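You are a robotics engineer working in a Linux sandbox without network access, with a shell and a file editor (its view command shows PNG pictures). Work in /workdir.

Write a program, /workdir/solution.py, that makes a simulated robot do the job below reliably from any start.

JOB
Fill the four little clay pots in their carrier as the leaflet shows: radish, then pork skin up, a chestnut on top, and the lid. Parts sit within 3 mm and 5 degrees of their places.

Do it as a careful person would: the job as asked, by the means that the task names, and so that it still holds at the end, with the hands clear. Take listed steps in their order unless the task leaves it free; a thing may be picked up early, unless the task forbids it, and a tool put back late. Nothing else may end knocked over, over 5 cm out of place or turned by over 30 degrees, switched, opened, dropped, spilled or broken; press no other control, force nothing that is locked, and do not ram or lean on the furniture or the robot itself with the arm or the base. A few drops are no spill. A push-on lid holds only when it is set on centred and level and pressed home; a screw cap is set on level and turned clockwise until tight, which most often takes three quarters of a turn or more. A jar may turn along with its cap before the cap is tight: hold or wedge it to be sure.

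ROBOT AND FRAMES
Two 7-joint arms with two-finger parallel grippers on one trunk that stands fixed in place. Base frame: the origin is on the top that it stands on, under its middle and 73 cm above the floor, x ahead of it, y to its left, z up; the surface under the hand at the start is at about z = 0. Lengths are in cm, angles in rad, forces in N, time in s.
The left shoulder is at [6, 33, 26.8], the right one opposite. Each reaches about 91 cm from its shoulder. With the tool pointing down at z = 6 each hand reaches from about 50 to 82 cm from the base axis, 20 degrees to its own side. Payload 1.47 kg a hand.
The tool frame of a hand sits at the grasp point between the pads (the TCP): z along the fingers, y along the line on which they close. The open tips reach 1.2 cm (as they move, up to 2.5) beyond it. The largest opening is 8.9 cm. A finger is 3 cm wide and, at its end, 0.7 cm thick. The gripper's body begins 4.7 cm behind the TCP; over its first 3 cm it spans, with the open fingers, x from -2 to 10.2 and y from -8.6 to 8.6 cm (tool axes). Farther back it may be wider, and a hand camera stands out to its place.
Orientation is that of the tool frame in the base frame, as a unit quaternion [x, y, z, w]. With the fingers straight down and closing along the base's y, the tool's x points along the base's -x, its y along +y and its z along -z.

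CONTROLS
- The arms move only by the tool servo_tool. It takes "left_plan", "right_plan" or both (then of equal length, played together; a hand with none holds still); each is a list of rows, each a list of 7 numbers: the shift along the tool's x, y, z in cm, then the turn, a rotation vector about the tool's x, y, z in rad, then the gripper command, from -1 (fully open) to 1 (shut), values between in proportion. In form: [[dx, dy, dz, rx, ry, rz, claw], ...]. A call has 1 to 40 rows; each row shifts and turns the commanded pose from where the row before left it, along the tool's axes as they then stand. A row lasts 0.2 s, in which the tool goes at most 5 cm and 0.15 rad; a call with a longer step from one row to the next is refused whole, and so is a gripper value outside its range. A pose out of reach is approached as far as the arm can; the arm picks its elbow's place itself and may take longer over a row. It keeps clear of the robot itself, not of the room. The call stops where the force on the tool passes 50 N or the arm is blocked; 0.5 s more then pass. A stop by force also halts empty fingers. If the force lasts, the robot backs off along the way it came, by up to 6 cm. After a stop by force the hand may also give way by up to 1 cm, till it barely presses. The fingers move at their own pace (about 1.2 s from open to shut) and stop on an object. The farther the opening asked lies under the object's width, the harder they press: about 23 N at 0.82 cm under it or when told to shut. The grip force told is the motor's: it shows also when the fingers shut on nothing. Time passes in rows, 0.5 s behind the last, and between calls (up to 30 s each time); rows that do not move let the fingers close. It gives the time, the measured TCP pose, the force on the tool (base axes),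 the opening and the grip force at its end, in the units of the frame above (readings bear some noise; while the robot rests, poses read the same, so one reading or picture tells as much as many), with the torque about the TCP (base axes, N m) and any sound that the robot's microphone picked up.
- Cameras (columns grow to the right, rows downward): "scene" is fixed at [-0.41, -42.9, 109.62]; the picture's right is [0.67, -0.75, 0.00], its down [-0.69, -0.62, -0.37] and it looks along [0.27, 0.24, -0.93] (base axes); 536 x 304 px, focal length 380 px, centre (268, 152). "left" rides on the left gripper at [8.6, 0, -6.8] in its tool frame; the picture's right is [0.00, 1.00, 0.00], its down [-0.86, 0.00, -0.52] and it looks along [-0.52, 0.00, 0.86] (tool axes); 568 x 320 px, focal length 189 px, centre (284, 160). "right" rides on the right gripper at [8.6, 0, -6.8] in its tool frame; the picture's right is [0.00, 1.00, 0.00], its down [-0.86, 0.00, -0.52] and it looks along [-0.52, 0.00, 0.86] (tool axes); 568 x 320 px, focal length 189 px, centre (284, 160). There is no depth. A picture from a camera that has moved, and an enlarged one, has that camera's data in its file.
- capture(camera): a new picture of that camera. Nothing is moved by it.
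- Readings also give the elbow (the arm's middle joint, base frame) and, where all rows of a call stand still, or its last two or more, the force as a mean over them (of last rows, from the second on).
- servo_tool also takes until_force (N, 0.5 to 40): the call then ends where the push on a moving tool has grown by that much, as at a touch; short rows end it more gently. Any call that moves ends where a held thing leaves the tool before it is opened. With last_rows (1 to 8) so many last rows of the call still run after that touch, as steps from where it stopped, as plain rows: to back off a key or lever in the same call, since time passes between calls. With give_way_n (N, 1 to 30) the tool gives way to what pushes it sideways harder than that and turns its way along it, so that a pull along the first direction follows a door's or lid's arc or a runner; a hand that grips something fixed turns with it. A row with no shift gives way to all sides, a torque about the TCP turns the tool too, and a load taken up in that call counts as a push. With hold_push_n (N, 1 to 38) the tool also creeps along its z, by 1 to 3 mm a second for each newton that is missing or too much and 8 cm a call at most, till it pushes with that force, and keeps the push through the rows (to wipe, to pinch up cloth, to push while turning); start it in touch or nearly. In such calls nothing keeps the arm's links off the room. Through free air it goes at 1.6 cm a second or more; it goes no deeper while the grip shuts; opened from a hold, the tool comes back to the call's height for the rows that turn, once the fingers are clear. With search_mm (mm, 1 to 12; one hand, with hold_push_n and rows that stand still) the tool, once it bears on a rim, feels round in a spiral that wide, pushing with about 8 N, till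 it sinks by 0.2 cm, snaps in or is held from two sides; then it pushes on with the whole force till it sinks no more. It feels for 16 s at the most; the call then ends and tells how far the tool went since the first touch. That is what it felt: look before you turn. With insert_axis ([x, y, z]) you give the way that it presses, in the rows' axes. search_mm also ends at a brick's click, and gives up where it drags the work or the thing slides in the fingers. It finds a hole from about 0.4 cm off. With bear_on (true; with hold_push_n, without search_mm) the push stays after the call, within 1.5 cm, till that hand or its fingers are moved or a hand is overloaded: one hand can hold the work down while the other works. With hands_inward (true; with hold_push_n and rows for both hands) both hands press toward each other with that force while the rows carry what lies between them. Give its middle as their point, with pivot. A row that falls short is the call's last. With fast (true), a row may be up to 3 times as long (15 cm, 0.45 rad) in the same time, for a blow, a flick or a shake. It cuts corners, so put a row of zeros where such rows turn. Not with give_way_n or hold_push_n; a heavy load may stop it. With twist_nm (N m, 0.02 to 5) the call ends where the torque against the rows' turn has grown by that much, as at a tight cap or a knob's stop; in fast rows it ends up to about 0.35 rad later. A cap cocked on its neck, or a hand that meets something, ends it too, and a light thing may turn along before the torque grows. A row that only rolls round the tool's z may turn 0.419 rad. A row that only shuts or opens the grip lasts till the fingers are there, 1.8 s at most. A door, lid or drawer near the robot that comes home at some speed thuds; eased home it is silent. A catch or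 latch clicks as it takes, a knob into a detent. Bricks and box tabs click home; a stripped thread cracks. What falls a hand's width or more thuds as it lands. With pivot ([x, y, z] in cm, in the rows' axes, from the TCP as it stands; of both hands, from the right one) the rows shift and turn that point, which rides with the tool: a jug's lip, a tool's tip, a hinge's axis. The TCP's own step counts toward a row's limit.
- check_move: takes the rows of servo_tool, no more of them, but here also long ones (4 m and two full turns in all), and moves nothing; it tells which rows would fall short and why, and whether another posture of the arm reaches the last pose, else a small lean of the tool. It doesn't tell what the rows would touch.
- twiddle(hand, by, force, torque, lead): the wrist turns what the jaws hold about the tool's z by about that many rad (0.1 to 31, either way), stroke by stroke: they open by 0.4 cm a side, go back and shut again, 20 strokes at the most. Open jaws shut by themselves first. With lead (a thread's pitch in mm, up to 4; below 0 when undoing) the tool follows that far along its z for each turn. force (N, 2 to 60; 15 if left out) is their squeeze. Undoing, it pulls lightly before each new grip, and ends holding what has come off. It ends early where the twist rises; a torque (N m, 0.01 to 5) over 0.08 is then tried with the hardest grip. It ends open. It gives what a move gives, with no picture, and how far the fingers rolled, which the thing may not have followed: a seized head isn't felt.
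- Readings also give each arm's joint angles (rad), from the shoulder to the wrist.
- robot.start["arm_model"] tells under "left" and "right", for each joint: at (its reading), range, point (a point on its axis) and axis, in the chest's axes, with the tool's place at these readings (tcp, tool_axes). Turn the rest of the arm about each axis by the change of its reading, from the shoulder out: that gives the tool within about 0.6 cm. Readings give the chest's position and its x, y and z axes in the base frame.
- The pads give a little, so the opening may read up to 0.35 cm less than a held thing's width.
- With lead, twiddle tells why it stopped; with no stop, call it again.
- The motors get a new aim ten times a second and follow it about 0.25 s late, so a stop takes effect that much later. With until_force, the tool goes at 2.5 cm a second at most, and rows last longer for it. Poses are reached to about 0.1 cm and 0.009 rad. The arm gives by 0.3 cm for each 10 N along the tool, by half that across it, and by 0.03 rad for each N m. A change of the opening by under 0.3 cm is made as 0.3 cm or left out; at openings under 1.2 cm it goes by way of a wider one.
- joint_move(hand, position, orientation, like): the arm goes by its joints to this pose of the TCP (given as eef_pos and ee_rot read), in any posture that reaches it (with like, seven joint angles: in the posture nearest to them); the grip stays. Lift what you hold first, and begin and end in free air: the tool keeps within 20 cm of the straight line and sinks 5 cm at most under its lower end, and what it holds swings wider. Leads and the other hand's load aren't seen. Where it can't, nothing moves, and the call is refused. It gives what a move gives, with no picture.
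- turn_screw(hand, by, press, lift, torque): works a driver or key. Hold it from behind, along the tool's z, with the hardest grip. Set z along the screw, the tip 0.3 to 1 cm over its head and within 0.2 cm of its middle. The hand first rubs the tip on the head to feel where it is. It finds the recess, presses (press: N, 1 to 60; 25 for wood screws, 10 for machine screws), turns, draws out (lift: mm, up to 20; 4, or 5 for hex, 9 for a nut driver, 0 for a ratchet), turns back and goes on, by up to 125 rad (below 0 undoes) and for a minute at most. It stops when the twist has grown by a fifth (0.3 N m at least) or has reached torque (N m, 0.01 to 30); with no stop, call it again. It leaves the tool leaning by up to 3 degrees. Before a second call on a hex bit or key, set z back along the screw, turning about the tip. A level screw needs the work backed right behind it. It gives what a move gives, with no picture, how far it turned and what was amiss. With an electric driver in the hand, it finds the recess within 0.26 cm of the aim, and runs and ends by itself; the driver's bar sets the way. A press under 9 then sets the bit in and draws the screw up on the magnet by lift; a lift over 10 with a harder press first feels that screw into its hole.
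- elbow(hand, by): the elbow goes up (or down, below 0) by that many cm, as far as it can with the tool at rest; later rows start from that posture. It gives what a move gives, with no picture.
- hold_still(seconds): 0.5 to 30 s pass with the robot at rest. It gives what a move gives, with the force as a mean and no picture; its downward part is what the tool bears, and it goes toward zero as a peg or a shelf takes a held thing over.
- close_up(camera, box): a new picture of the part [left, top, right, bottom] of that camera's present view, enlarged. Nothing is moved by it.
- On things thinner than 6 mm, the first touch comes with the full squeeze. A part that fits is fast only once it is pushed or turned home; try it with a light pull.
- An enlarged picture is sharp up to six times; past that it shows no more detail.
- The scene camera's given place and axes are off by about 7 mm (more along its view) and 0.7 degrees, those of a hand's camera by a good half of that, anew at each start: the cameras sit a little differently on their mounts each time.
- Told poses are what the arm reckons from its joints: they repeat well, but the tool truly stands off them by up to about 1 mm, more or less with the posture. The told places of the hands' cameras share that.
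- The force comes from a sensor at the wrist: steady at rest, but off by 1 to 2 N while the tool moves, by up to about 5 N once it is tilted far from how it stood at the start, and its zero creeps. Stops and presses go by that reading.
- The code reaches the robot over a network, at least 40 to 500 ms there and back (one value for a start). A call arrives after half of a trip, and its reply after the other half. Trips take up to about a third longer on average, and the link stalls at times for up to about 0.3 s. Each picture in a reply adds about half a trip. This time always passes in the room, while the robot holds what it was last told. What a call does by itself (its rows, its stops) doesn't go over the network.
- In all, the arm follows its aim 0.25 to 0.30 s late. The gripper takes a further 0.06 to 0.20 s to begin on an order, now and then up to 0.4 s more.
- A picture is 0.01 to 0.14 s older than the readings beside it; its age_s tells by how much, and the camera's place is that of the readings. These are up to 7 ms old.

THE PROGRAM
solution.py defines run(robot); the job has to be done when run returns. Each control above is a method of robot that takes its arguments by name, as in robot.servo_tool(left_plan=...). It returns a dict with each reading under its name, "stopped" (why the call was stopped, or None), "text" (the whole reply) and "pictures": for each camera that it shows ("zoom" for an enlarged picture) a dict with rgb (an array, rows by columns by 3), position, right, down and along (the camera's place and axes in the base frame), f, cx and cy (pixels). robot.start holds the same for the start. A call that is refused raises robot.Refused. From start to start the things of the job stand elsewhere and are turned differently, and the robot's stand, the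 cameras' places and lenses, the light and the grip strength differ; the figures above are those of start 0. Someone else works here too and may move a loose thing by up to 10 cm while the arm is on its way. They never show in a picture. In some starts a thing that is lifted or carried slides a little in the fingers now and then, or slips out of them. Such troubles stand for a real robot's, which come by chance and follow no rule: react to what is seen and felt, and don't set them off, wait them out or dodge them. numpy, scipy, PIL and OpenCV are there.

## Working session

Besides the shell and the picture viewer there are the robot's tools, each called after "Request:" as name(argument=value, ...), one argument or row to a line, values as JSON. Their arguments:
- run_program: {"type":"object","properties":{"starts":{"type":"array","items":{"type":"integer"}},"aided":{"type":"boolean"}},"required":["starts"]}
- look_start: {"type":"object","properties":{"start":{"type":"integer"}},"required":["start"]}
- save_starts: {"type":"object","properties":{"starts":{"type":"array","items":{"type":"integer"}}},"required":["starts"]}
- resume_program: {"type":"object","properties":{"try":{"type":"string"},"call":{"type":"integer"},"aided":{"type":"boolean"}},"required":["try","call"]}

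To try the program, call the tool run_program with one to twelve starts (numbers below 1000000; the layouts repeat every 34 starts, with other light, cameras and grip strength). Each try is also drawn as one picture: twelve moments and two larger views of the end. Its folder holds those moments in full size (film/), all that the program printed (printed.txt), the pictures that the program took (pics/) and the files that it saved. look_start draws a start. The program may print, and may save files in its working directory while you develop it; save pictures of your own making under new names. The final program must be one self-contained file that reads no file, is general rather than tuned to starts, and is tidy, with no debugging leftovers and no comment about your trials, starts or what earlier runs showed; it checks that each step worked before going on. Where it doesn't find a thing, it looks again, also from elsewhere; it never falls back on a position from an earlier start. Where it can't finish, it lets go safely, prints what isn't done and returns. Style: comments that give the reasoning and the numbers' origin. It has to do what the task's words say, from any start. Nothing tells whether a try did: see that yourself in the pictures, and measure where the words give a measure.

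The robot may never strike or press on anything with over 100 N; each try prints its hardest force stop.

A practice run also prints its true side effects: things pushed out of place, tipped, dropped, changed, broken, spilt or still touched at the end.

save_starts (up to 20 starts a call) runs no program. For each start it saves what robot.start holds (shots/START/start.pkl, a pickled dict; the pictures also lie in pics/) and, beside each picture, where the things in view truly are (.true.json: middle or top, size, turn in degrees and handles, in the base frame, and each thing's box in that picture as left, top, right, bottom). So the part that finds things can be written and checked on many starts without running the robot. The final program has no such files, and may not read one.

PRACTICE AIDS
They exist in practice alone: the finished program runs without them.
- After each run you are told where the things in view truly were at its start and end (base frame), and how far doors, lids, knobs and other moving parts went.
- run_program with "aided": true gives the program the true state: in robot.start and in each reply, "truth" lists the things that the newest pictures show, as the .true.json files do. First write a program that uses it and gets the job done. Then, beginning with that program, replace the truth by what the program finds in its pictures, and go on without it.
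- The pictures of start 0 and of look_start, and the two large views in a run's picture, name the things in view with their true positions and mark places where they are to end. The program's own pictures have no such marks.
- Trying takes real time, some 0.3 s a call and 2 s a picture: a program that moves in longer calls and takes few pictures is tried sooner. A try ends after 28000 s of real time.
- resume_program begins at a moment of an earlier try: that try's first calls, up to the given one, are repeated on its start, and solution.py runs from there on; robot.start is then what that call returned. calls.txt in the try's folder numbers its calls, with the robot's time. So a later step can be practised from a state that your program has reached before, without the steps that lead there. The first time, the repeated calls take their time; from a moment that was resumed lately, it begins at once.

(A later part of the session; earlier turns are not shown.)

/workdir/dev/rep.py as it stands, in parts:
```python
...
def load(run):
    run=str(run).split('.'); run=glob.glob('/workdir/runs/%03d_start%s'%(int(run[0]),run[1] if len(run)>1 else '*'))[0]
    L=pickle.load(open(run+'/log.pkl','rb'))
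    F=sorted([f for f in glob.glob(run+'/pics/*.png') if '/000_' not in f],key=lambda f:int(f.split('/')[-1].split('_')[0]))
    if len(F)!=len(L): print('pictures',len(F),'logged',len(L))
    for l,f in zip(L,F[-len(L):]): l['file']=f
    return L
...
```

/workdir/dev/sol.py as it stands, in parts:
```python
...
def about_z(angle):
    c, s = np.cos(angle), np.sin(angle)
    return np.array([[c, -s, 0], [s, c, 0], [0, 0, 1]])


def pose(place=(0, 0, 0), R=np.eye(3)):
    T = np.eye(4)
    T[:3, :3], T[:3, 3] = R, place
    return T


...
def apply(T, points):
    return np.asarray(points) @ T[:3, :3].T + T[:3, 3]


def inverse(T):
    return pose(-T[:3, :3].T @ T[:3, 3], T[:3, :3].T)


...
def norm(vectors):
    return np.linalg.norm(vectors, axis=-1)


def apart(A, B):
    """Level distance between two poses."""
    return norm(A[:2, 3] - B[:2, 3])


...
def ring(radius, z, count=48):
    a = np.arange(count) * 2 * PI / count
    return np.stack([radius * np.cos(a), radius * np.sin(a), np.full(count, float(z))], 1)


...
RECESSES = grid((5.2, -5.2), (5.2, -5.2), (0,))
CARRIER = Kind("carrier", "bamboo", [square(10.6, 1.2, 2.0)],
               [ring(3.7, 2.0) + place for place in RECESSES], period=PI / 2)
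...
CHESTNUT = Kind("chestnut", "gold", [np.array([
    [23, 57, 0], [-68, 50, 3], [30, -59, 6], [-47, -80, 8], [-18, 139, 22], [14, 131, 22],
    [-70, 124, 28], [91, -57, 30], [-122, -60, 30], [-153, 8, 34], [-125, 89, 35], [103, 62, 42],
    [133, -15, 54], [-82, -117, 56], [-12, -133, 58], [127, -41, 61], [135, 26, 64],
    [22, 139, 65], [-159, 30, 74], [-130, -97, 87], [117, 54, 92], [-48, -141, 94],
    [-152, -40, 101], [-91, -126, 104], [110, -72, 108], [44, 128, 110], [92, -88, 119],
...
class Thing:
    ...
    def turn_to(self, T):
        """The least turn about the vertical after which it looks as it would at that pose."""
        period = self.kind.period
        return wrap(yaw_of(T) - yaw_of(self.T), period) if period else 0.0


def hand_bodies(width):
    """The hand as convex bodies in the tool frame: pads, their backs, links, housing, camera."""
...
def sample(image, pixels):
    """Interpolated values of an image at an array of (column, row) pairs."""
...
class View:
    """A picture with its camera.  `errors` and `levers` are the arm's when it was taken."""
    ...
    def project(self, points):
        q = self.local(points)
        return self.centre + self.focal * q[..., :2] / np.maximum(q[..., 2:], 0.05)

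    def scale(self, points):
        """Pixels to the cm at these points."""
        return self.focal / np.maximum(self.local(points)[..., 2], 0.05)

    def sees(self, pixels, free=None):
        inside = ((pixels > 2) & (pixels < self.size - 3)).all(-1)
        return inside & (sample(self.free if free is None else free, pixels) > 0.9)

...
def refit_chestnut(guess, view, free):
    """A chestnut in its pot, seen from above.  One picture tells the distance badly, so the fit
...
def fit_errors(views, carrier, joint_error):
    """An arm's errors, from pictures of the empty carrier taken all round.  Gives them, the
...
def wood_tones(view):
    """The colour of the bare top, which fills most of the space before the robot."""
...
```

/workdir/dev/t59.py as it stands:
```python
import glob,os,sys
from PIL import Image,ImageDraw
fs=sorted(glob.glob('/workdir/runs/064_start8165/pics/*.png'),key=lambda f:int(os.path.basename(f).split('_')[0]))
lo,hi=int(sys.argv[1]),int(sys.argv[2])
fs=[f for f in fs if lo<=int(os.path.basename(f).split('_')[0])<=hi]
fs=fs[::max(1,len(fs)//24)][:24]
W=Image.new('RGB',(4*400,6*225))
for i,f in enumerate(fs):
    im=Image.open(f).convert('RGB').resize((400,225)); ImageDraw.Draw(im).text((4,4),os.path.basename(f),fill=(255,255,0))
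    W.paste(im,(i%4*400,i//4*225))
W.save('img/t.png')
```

View /workdir/dev/img/t.png

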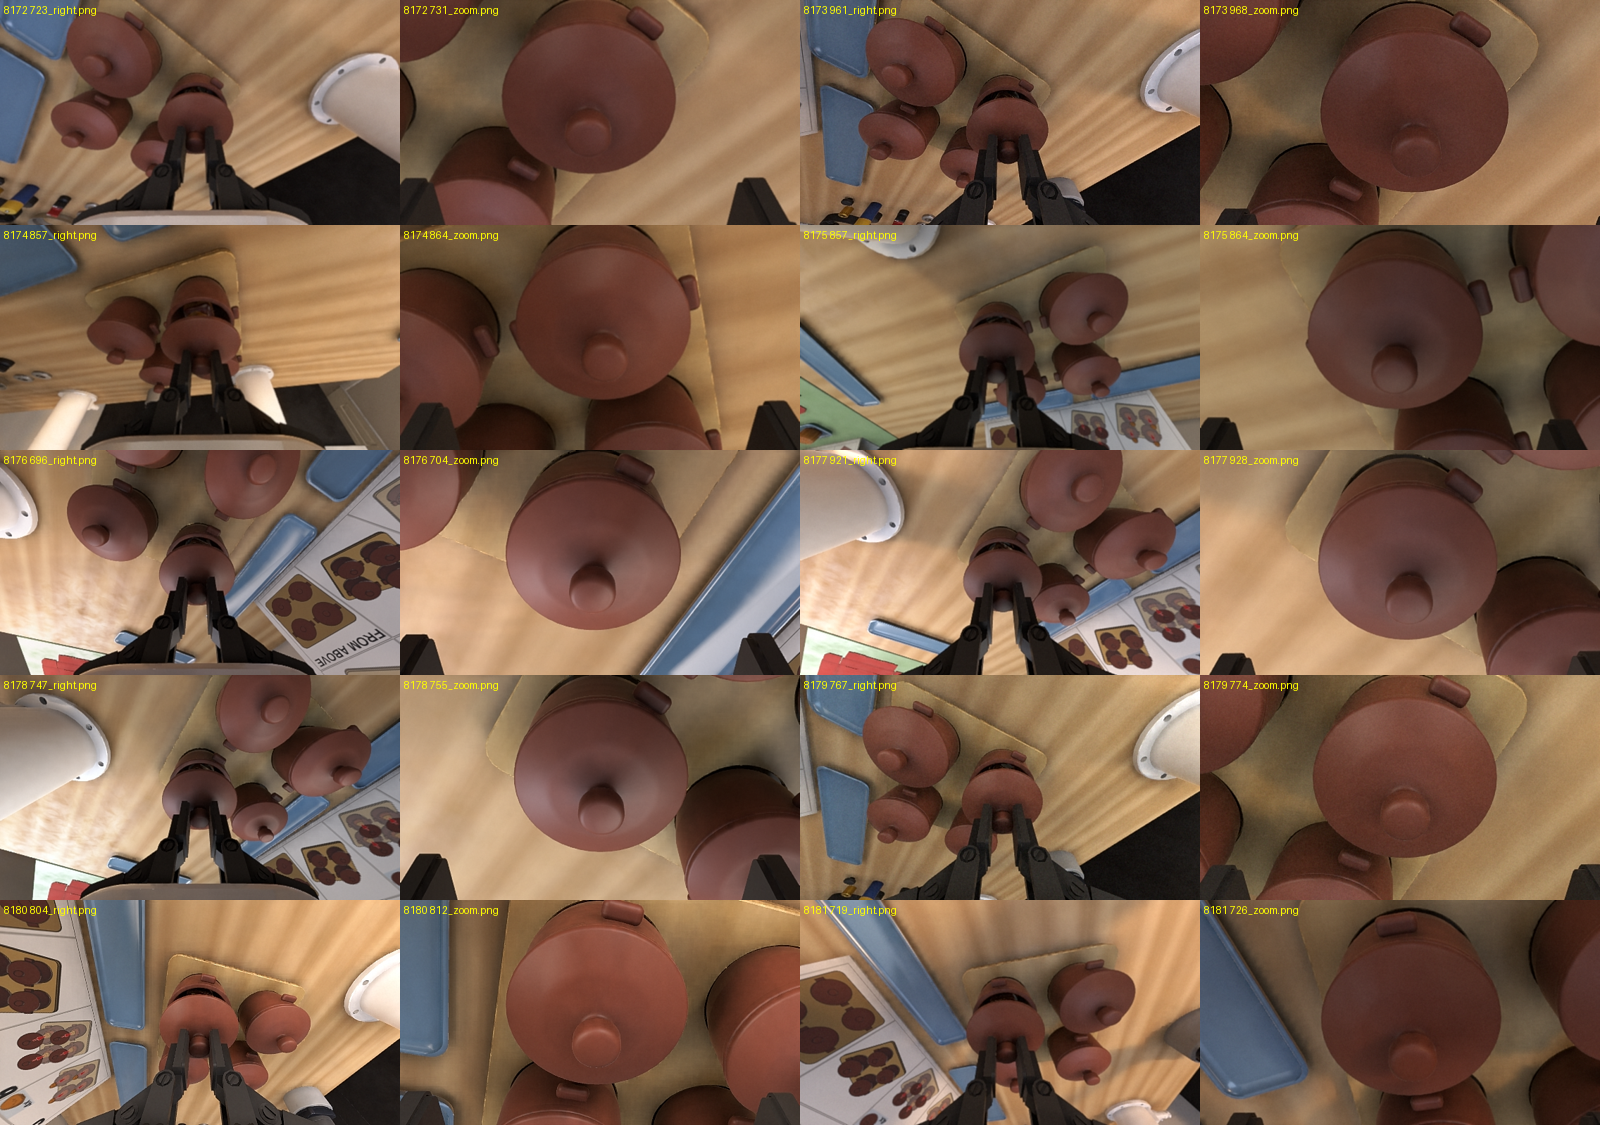

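```bash
cd /workdir/dev; sed 's#064_start8165#067_start8173#' t59.py > t61.py; python3 t61.py 640 830
```

```text
(no output)
```

View /workdir/dev/img/t.png

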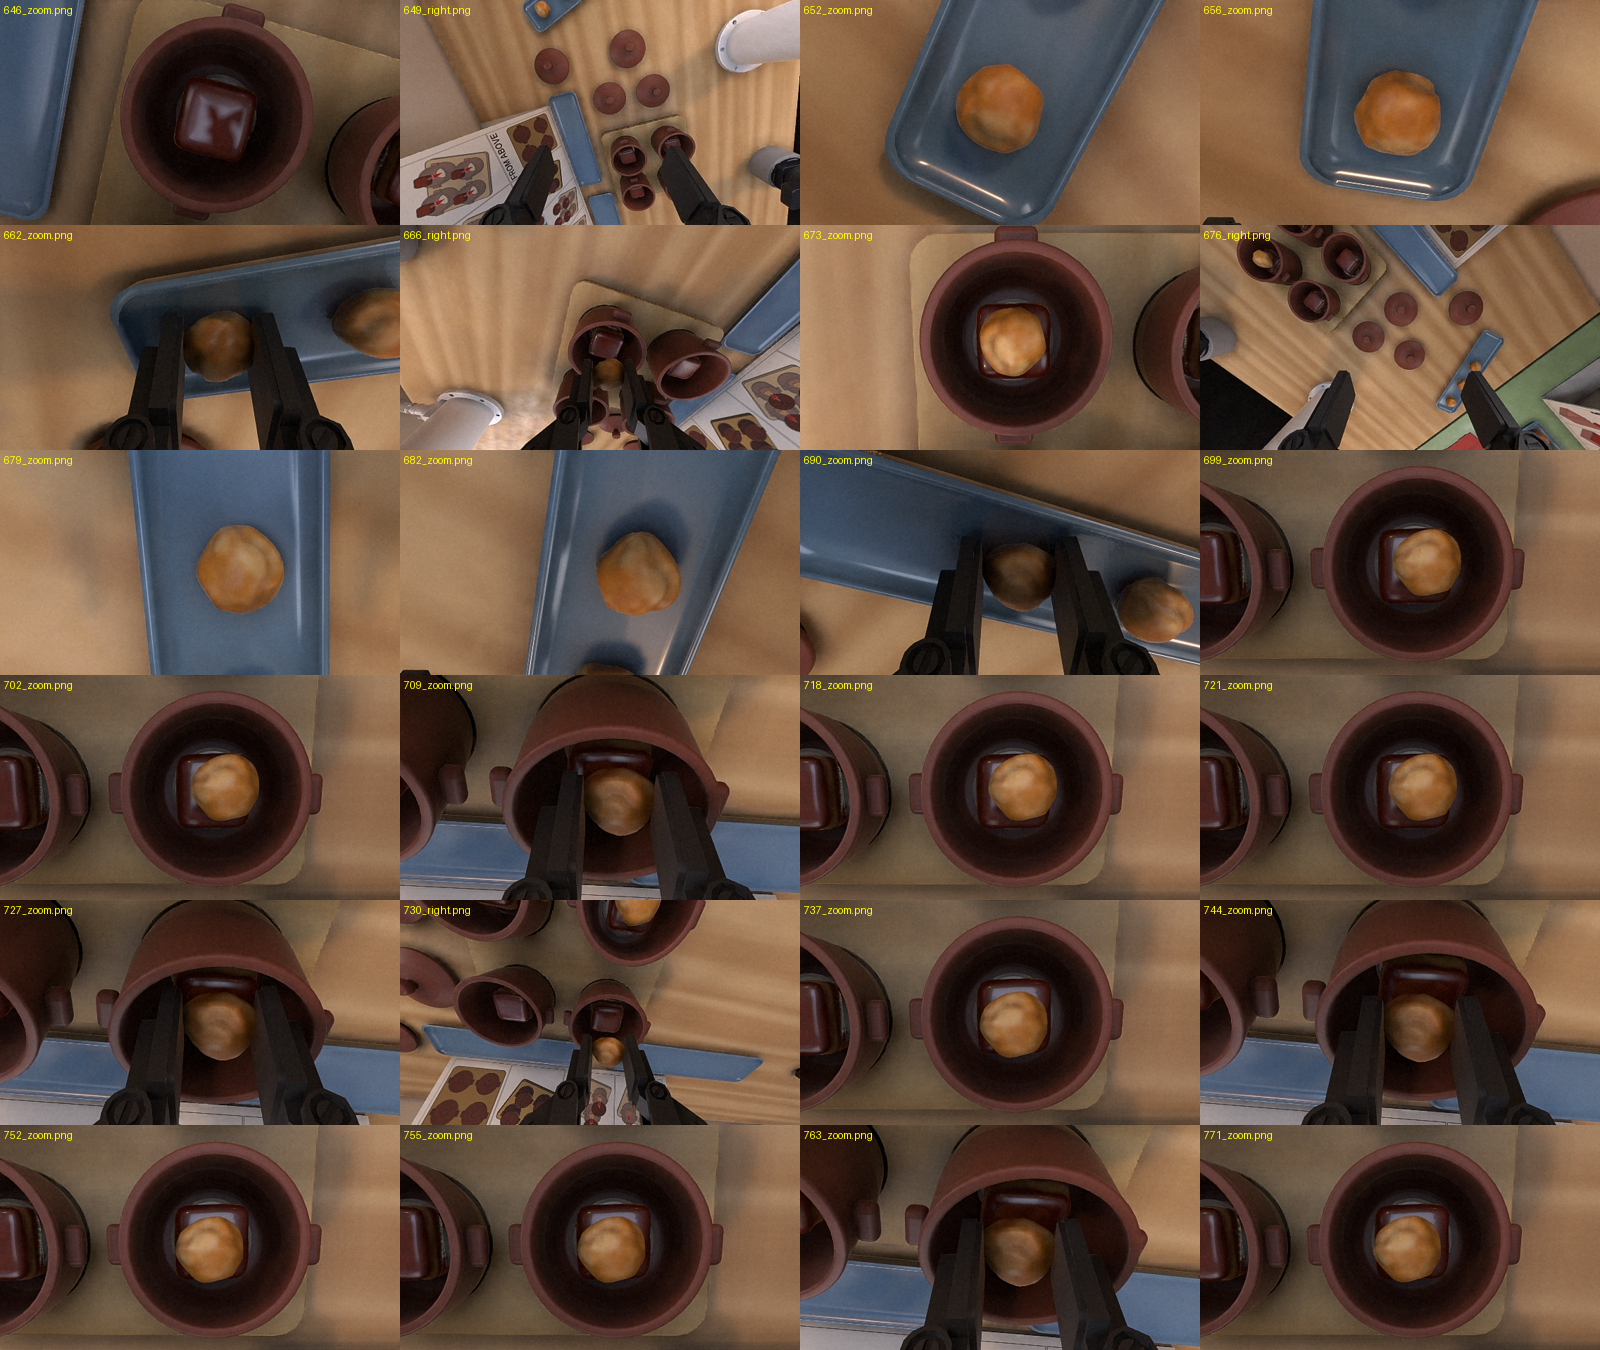

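```bash
cd /workdir/dev; cat > t62.py <<'EOF'
# last top-down picture of each open, filled pot; chestnut measured against the TRUE recess
from rep import *
import json,os
from PIL import Image,ImageDraw
CAR={8172:(29.8,-9.6,-84),8173:(32.3,-10,-90),8174:(31.2,-19.9,-89),8175:(29.7,-21,-88),8176:(31,-21.1,-90),8177:(30.9,-20.2,-86),8178:(30.4,-19.4,-89),8179:(31,-10,-85),8180:(31,-20.2,-92),8181:(29.4,-10.9,-95)}
Z=np.zeros((6,7)); E=np.zeros(13)
eye=pose((8.6,0,-6.8),Rotation.from_matrix(np.array([[0,1,0],[-0.86,0,-0.52],[-0.52,0,0.86]]).T).as_matrix())
W=Image.new('RGB',(8*200,5*200))
for si,(s,(cx,cy,a)) in enumerate(CAR.items()):
    fs=sorted(glob.glob(f'/workdir/runs/067_start{s}/pics/*.png'),key=lambda f:int(os.path.basename(f).split('_')[0]))
    def pic(f): return dict(json.load(open(f[:-4]+'.json')),rgb=cv2.imread(f)[...,::-1].copy())
    k=[i for i,f in enumerate(fs) if f.endswith('_right.png') and '/000_' not in f][0]
    wood=wood_tones(View(pic(fs[k]),E,Z))
    def V(f,e):
        p=pic(f); T=View(p,E,Z,wood).told@inverse(eye)
        v=View(p,e,Z,wood,[apply(T,b) for b in hand_bodies(8.9)[:6]]); v.rgb=p['rgb']; return v
    car=Thing(CARRIER,pose((cx,cy,0),about_z(np.radians(a))))
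    e,T,sh=fit_errors([V(f,E) for f in [f for f in fs[k:] if 'zoom' in f][:6]],car,0)
    out=[]
    for i in range(4):
        home=T@pose(RECESSES[i]); home[2,3]=CHESTNUT.seat
        for f in fs[::-1]:
            if 'zoom' not in f: continue
            j=json.load(open(f[:-4]+'.json'))
            if norm(np.array(j['position'][:2])-home[:2,3])>1.6: continue
            v=V(f,e); px=v.project(home[:3,3]+(0,0,1.5)+ring(0.5,0,8))
            if not v.sees(px).all() or sample(v.colours['gold'],px).mean()<0.6: continue
            t=refit_chestnut(Thing(CHESTNUT,home),v,v.free)
            out.append('%.2f/%d°/s%.2f'%(apart(t.T,home),abs(np.degrees(t.turn_to(home))),t.score))
            c=px.mean(0); r=4.6*v.scale(home[:3,3]+(0,0,1.5))
            im=Image.fromarray(v.rgb).crop((int(c[0]-r),int(c[1]-r),int(c[0]+r),int(c[1]+r))).resize((200,200)); ImageDraw.Draw(im).text((3,3),f'{s} {os.path.basename(f)[:3]}',fill=(255,255,0))
            W.paste(im,((si%2*4+i)*200,si//2*200)); break
        else: out.append('none')
    print(s,'share %.2f'%sh,out,flush=True)
W.save('img/t.png')
EOF
cat src/*.py | grep -v '# DBG$' > sol.py; timeout 400 python3 t62.py
```

```text
8172 share 0.99 ['0.07/1°/s0.93', '0.11/1°/s0.96', '0.10/0°/s0.88', '0.10/0°/s0.91']
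8173 share 0.99 ['0.05/1°/s0.96', '0.03/1°/s0.95', '0.63/0°/s0.95', '0.06/0°/s0.93']
8174 share 1.00 ['0.12/0°/s0.95', '0.03/2°/s0.93', '0.04/1°/s0.93', '0.04/1°/s0.92']
8175 share 0.99 ['0.03/2°/s0.95', '0.13/1°/s0.91', '0.09/1°/s0.94', '0.17/0°/s0.93']
8176 share 0.99 ['0.06/0°/s0.95', '0.12/2°/s0.96', '0.11/1°/s0.95', '0.16/0°/s0.93']
8177 share 0.99 ['0.13/2°/s0.96', '0.03/1°/s0.95', '0.13/0°/s0.96', '0.09/2°/s0.93']
8178 share 0.99 ['0.07/0°/s0.89', '0.10/0°/s0.94', '0.03/0°/s0.94', '0.09/1°/s0.97']
8179 share 0.99 ['0.06/0°/s0.93', '0.02/1°/s0.94', '0.05/0°/s0.96', '0.03/1°/s0.94']
8180 share 0.98 ['0.05/1°/s0.94', '0.17/0°/s0.94', '0.06/0°/s0.93', '0.09/0°/s0.96']
8181 share 1.00 ['0.08/2°/s0.94', '0.08/0°/s0.96', '0.12/1°/s0.93', '0.12/0°/s0.91']
```

View /workdir/dev/img/t.png

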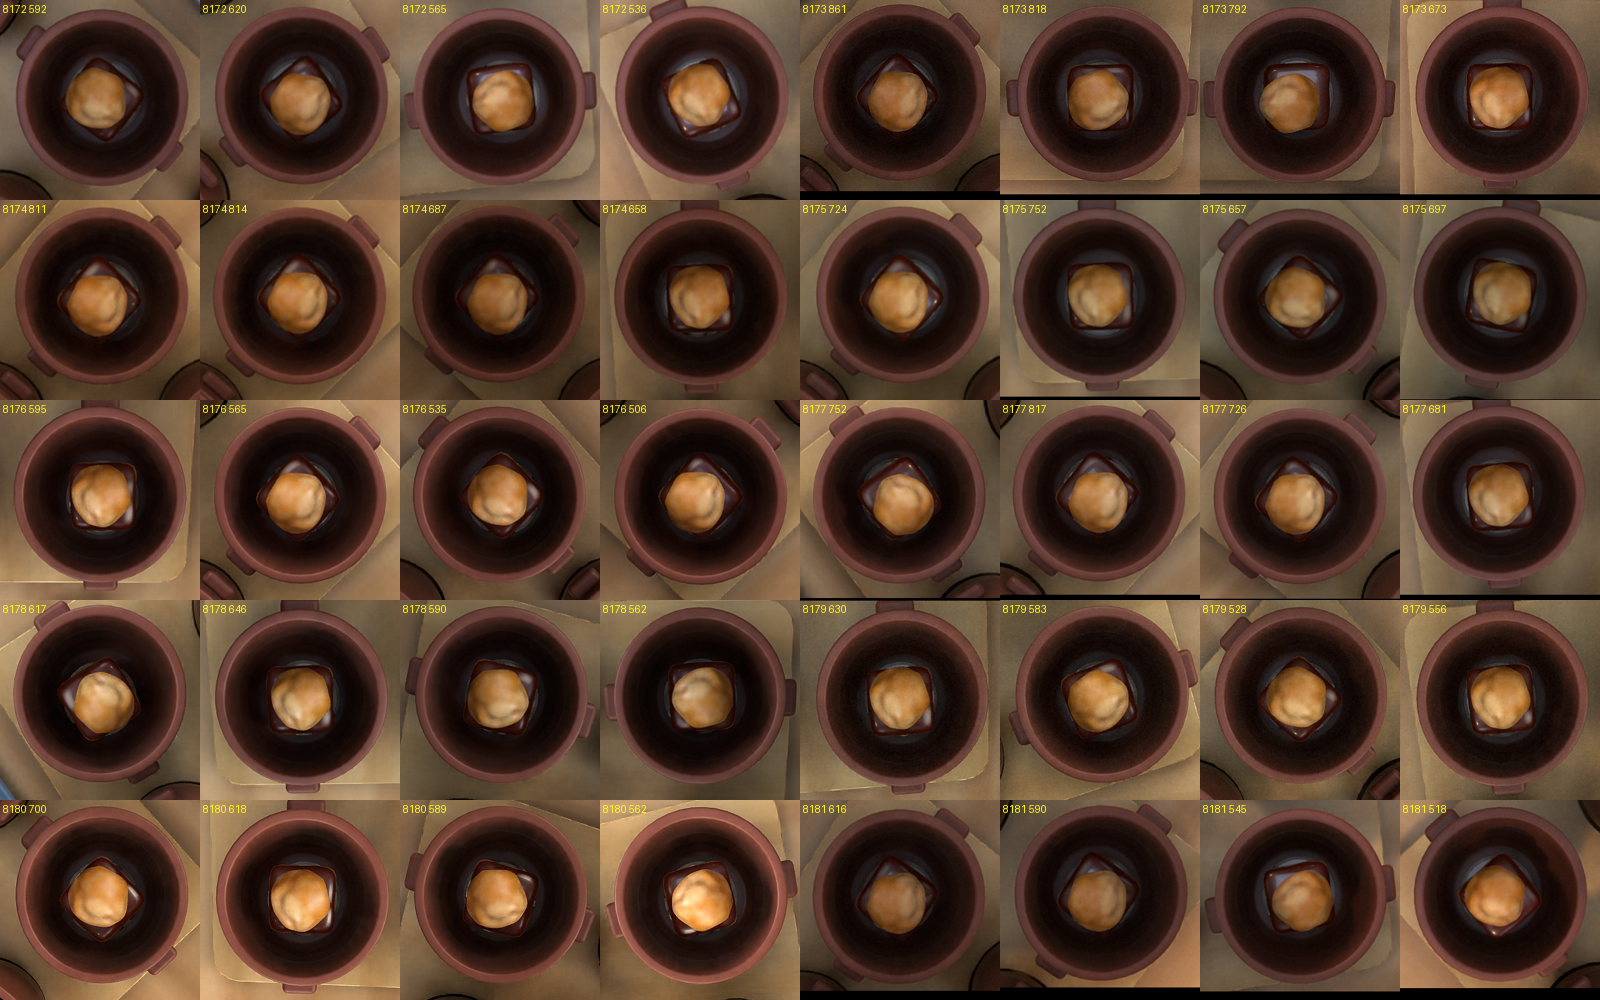

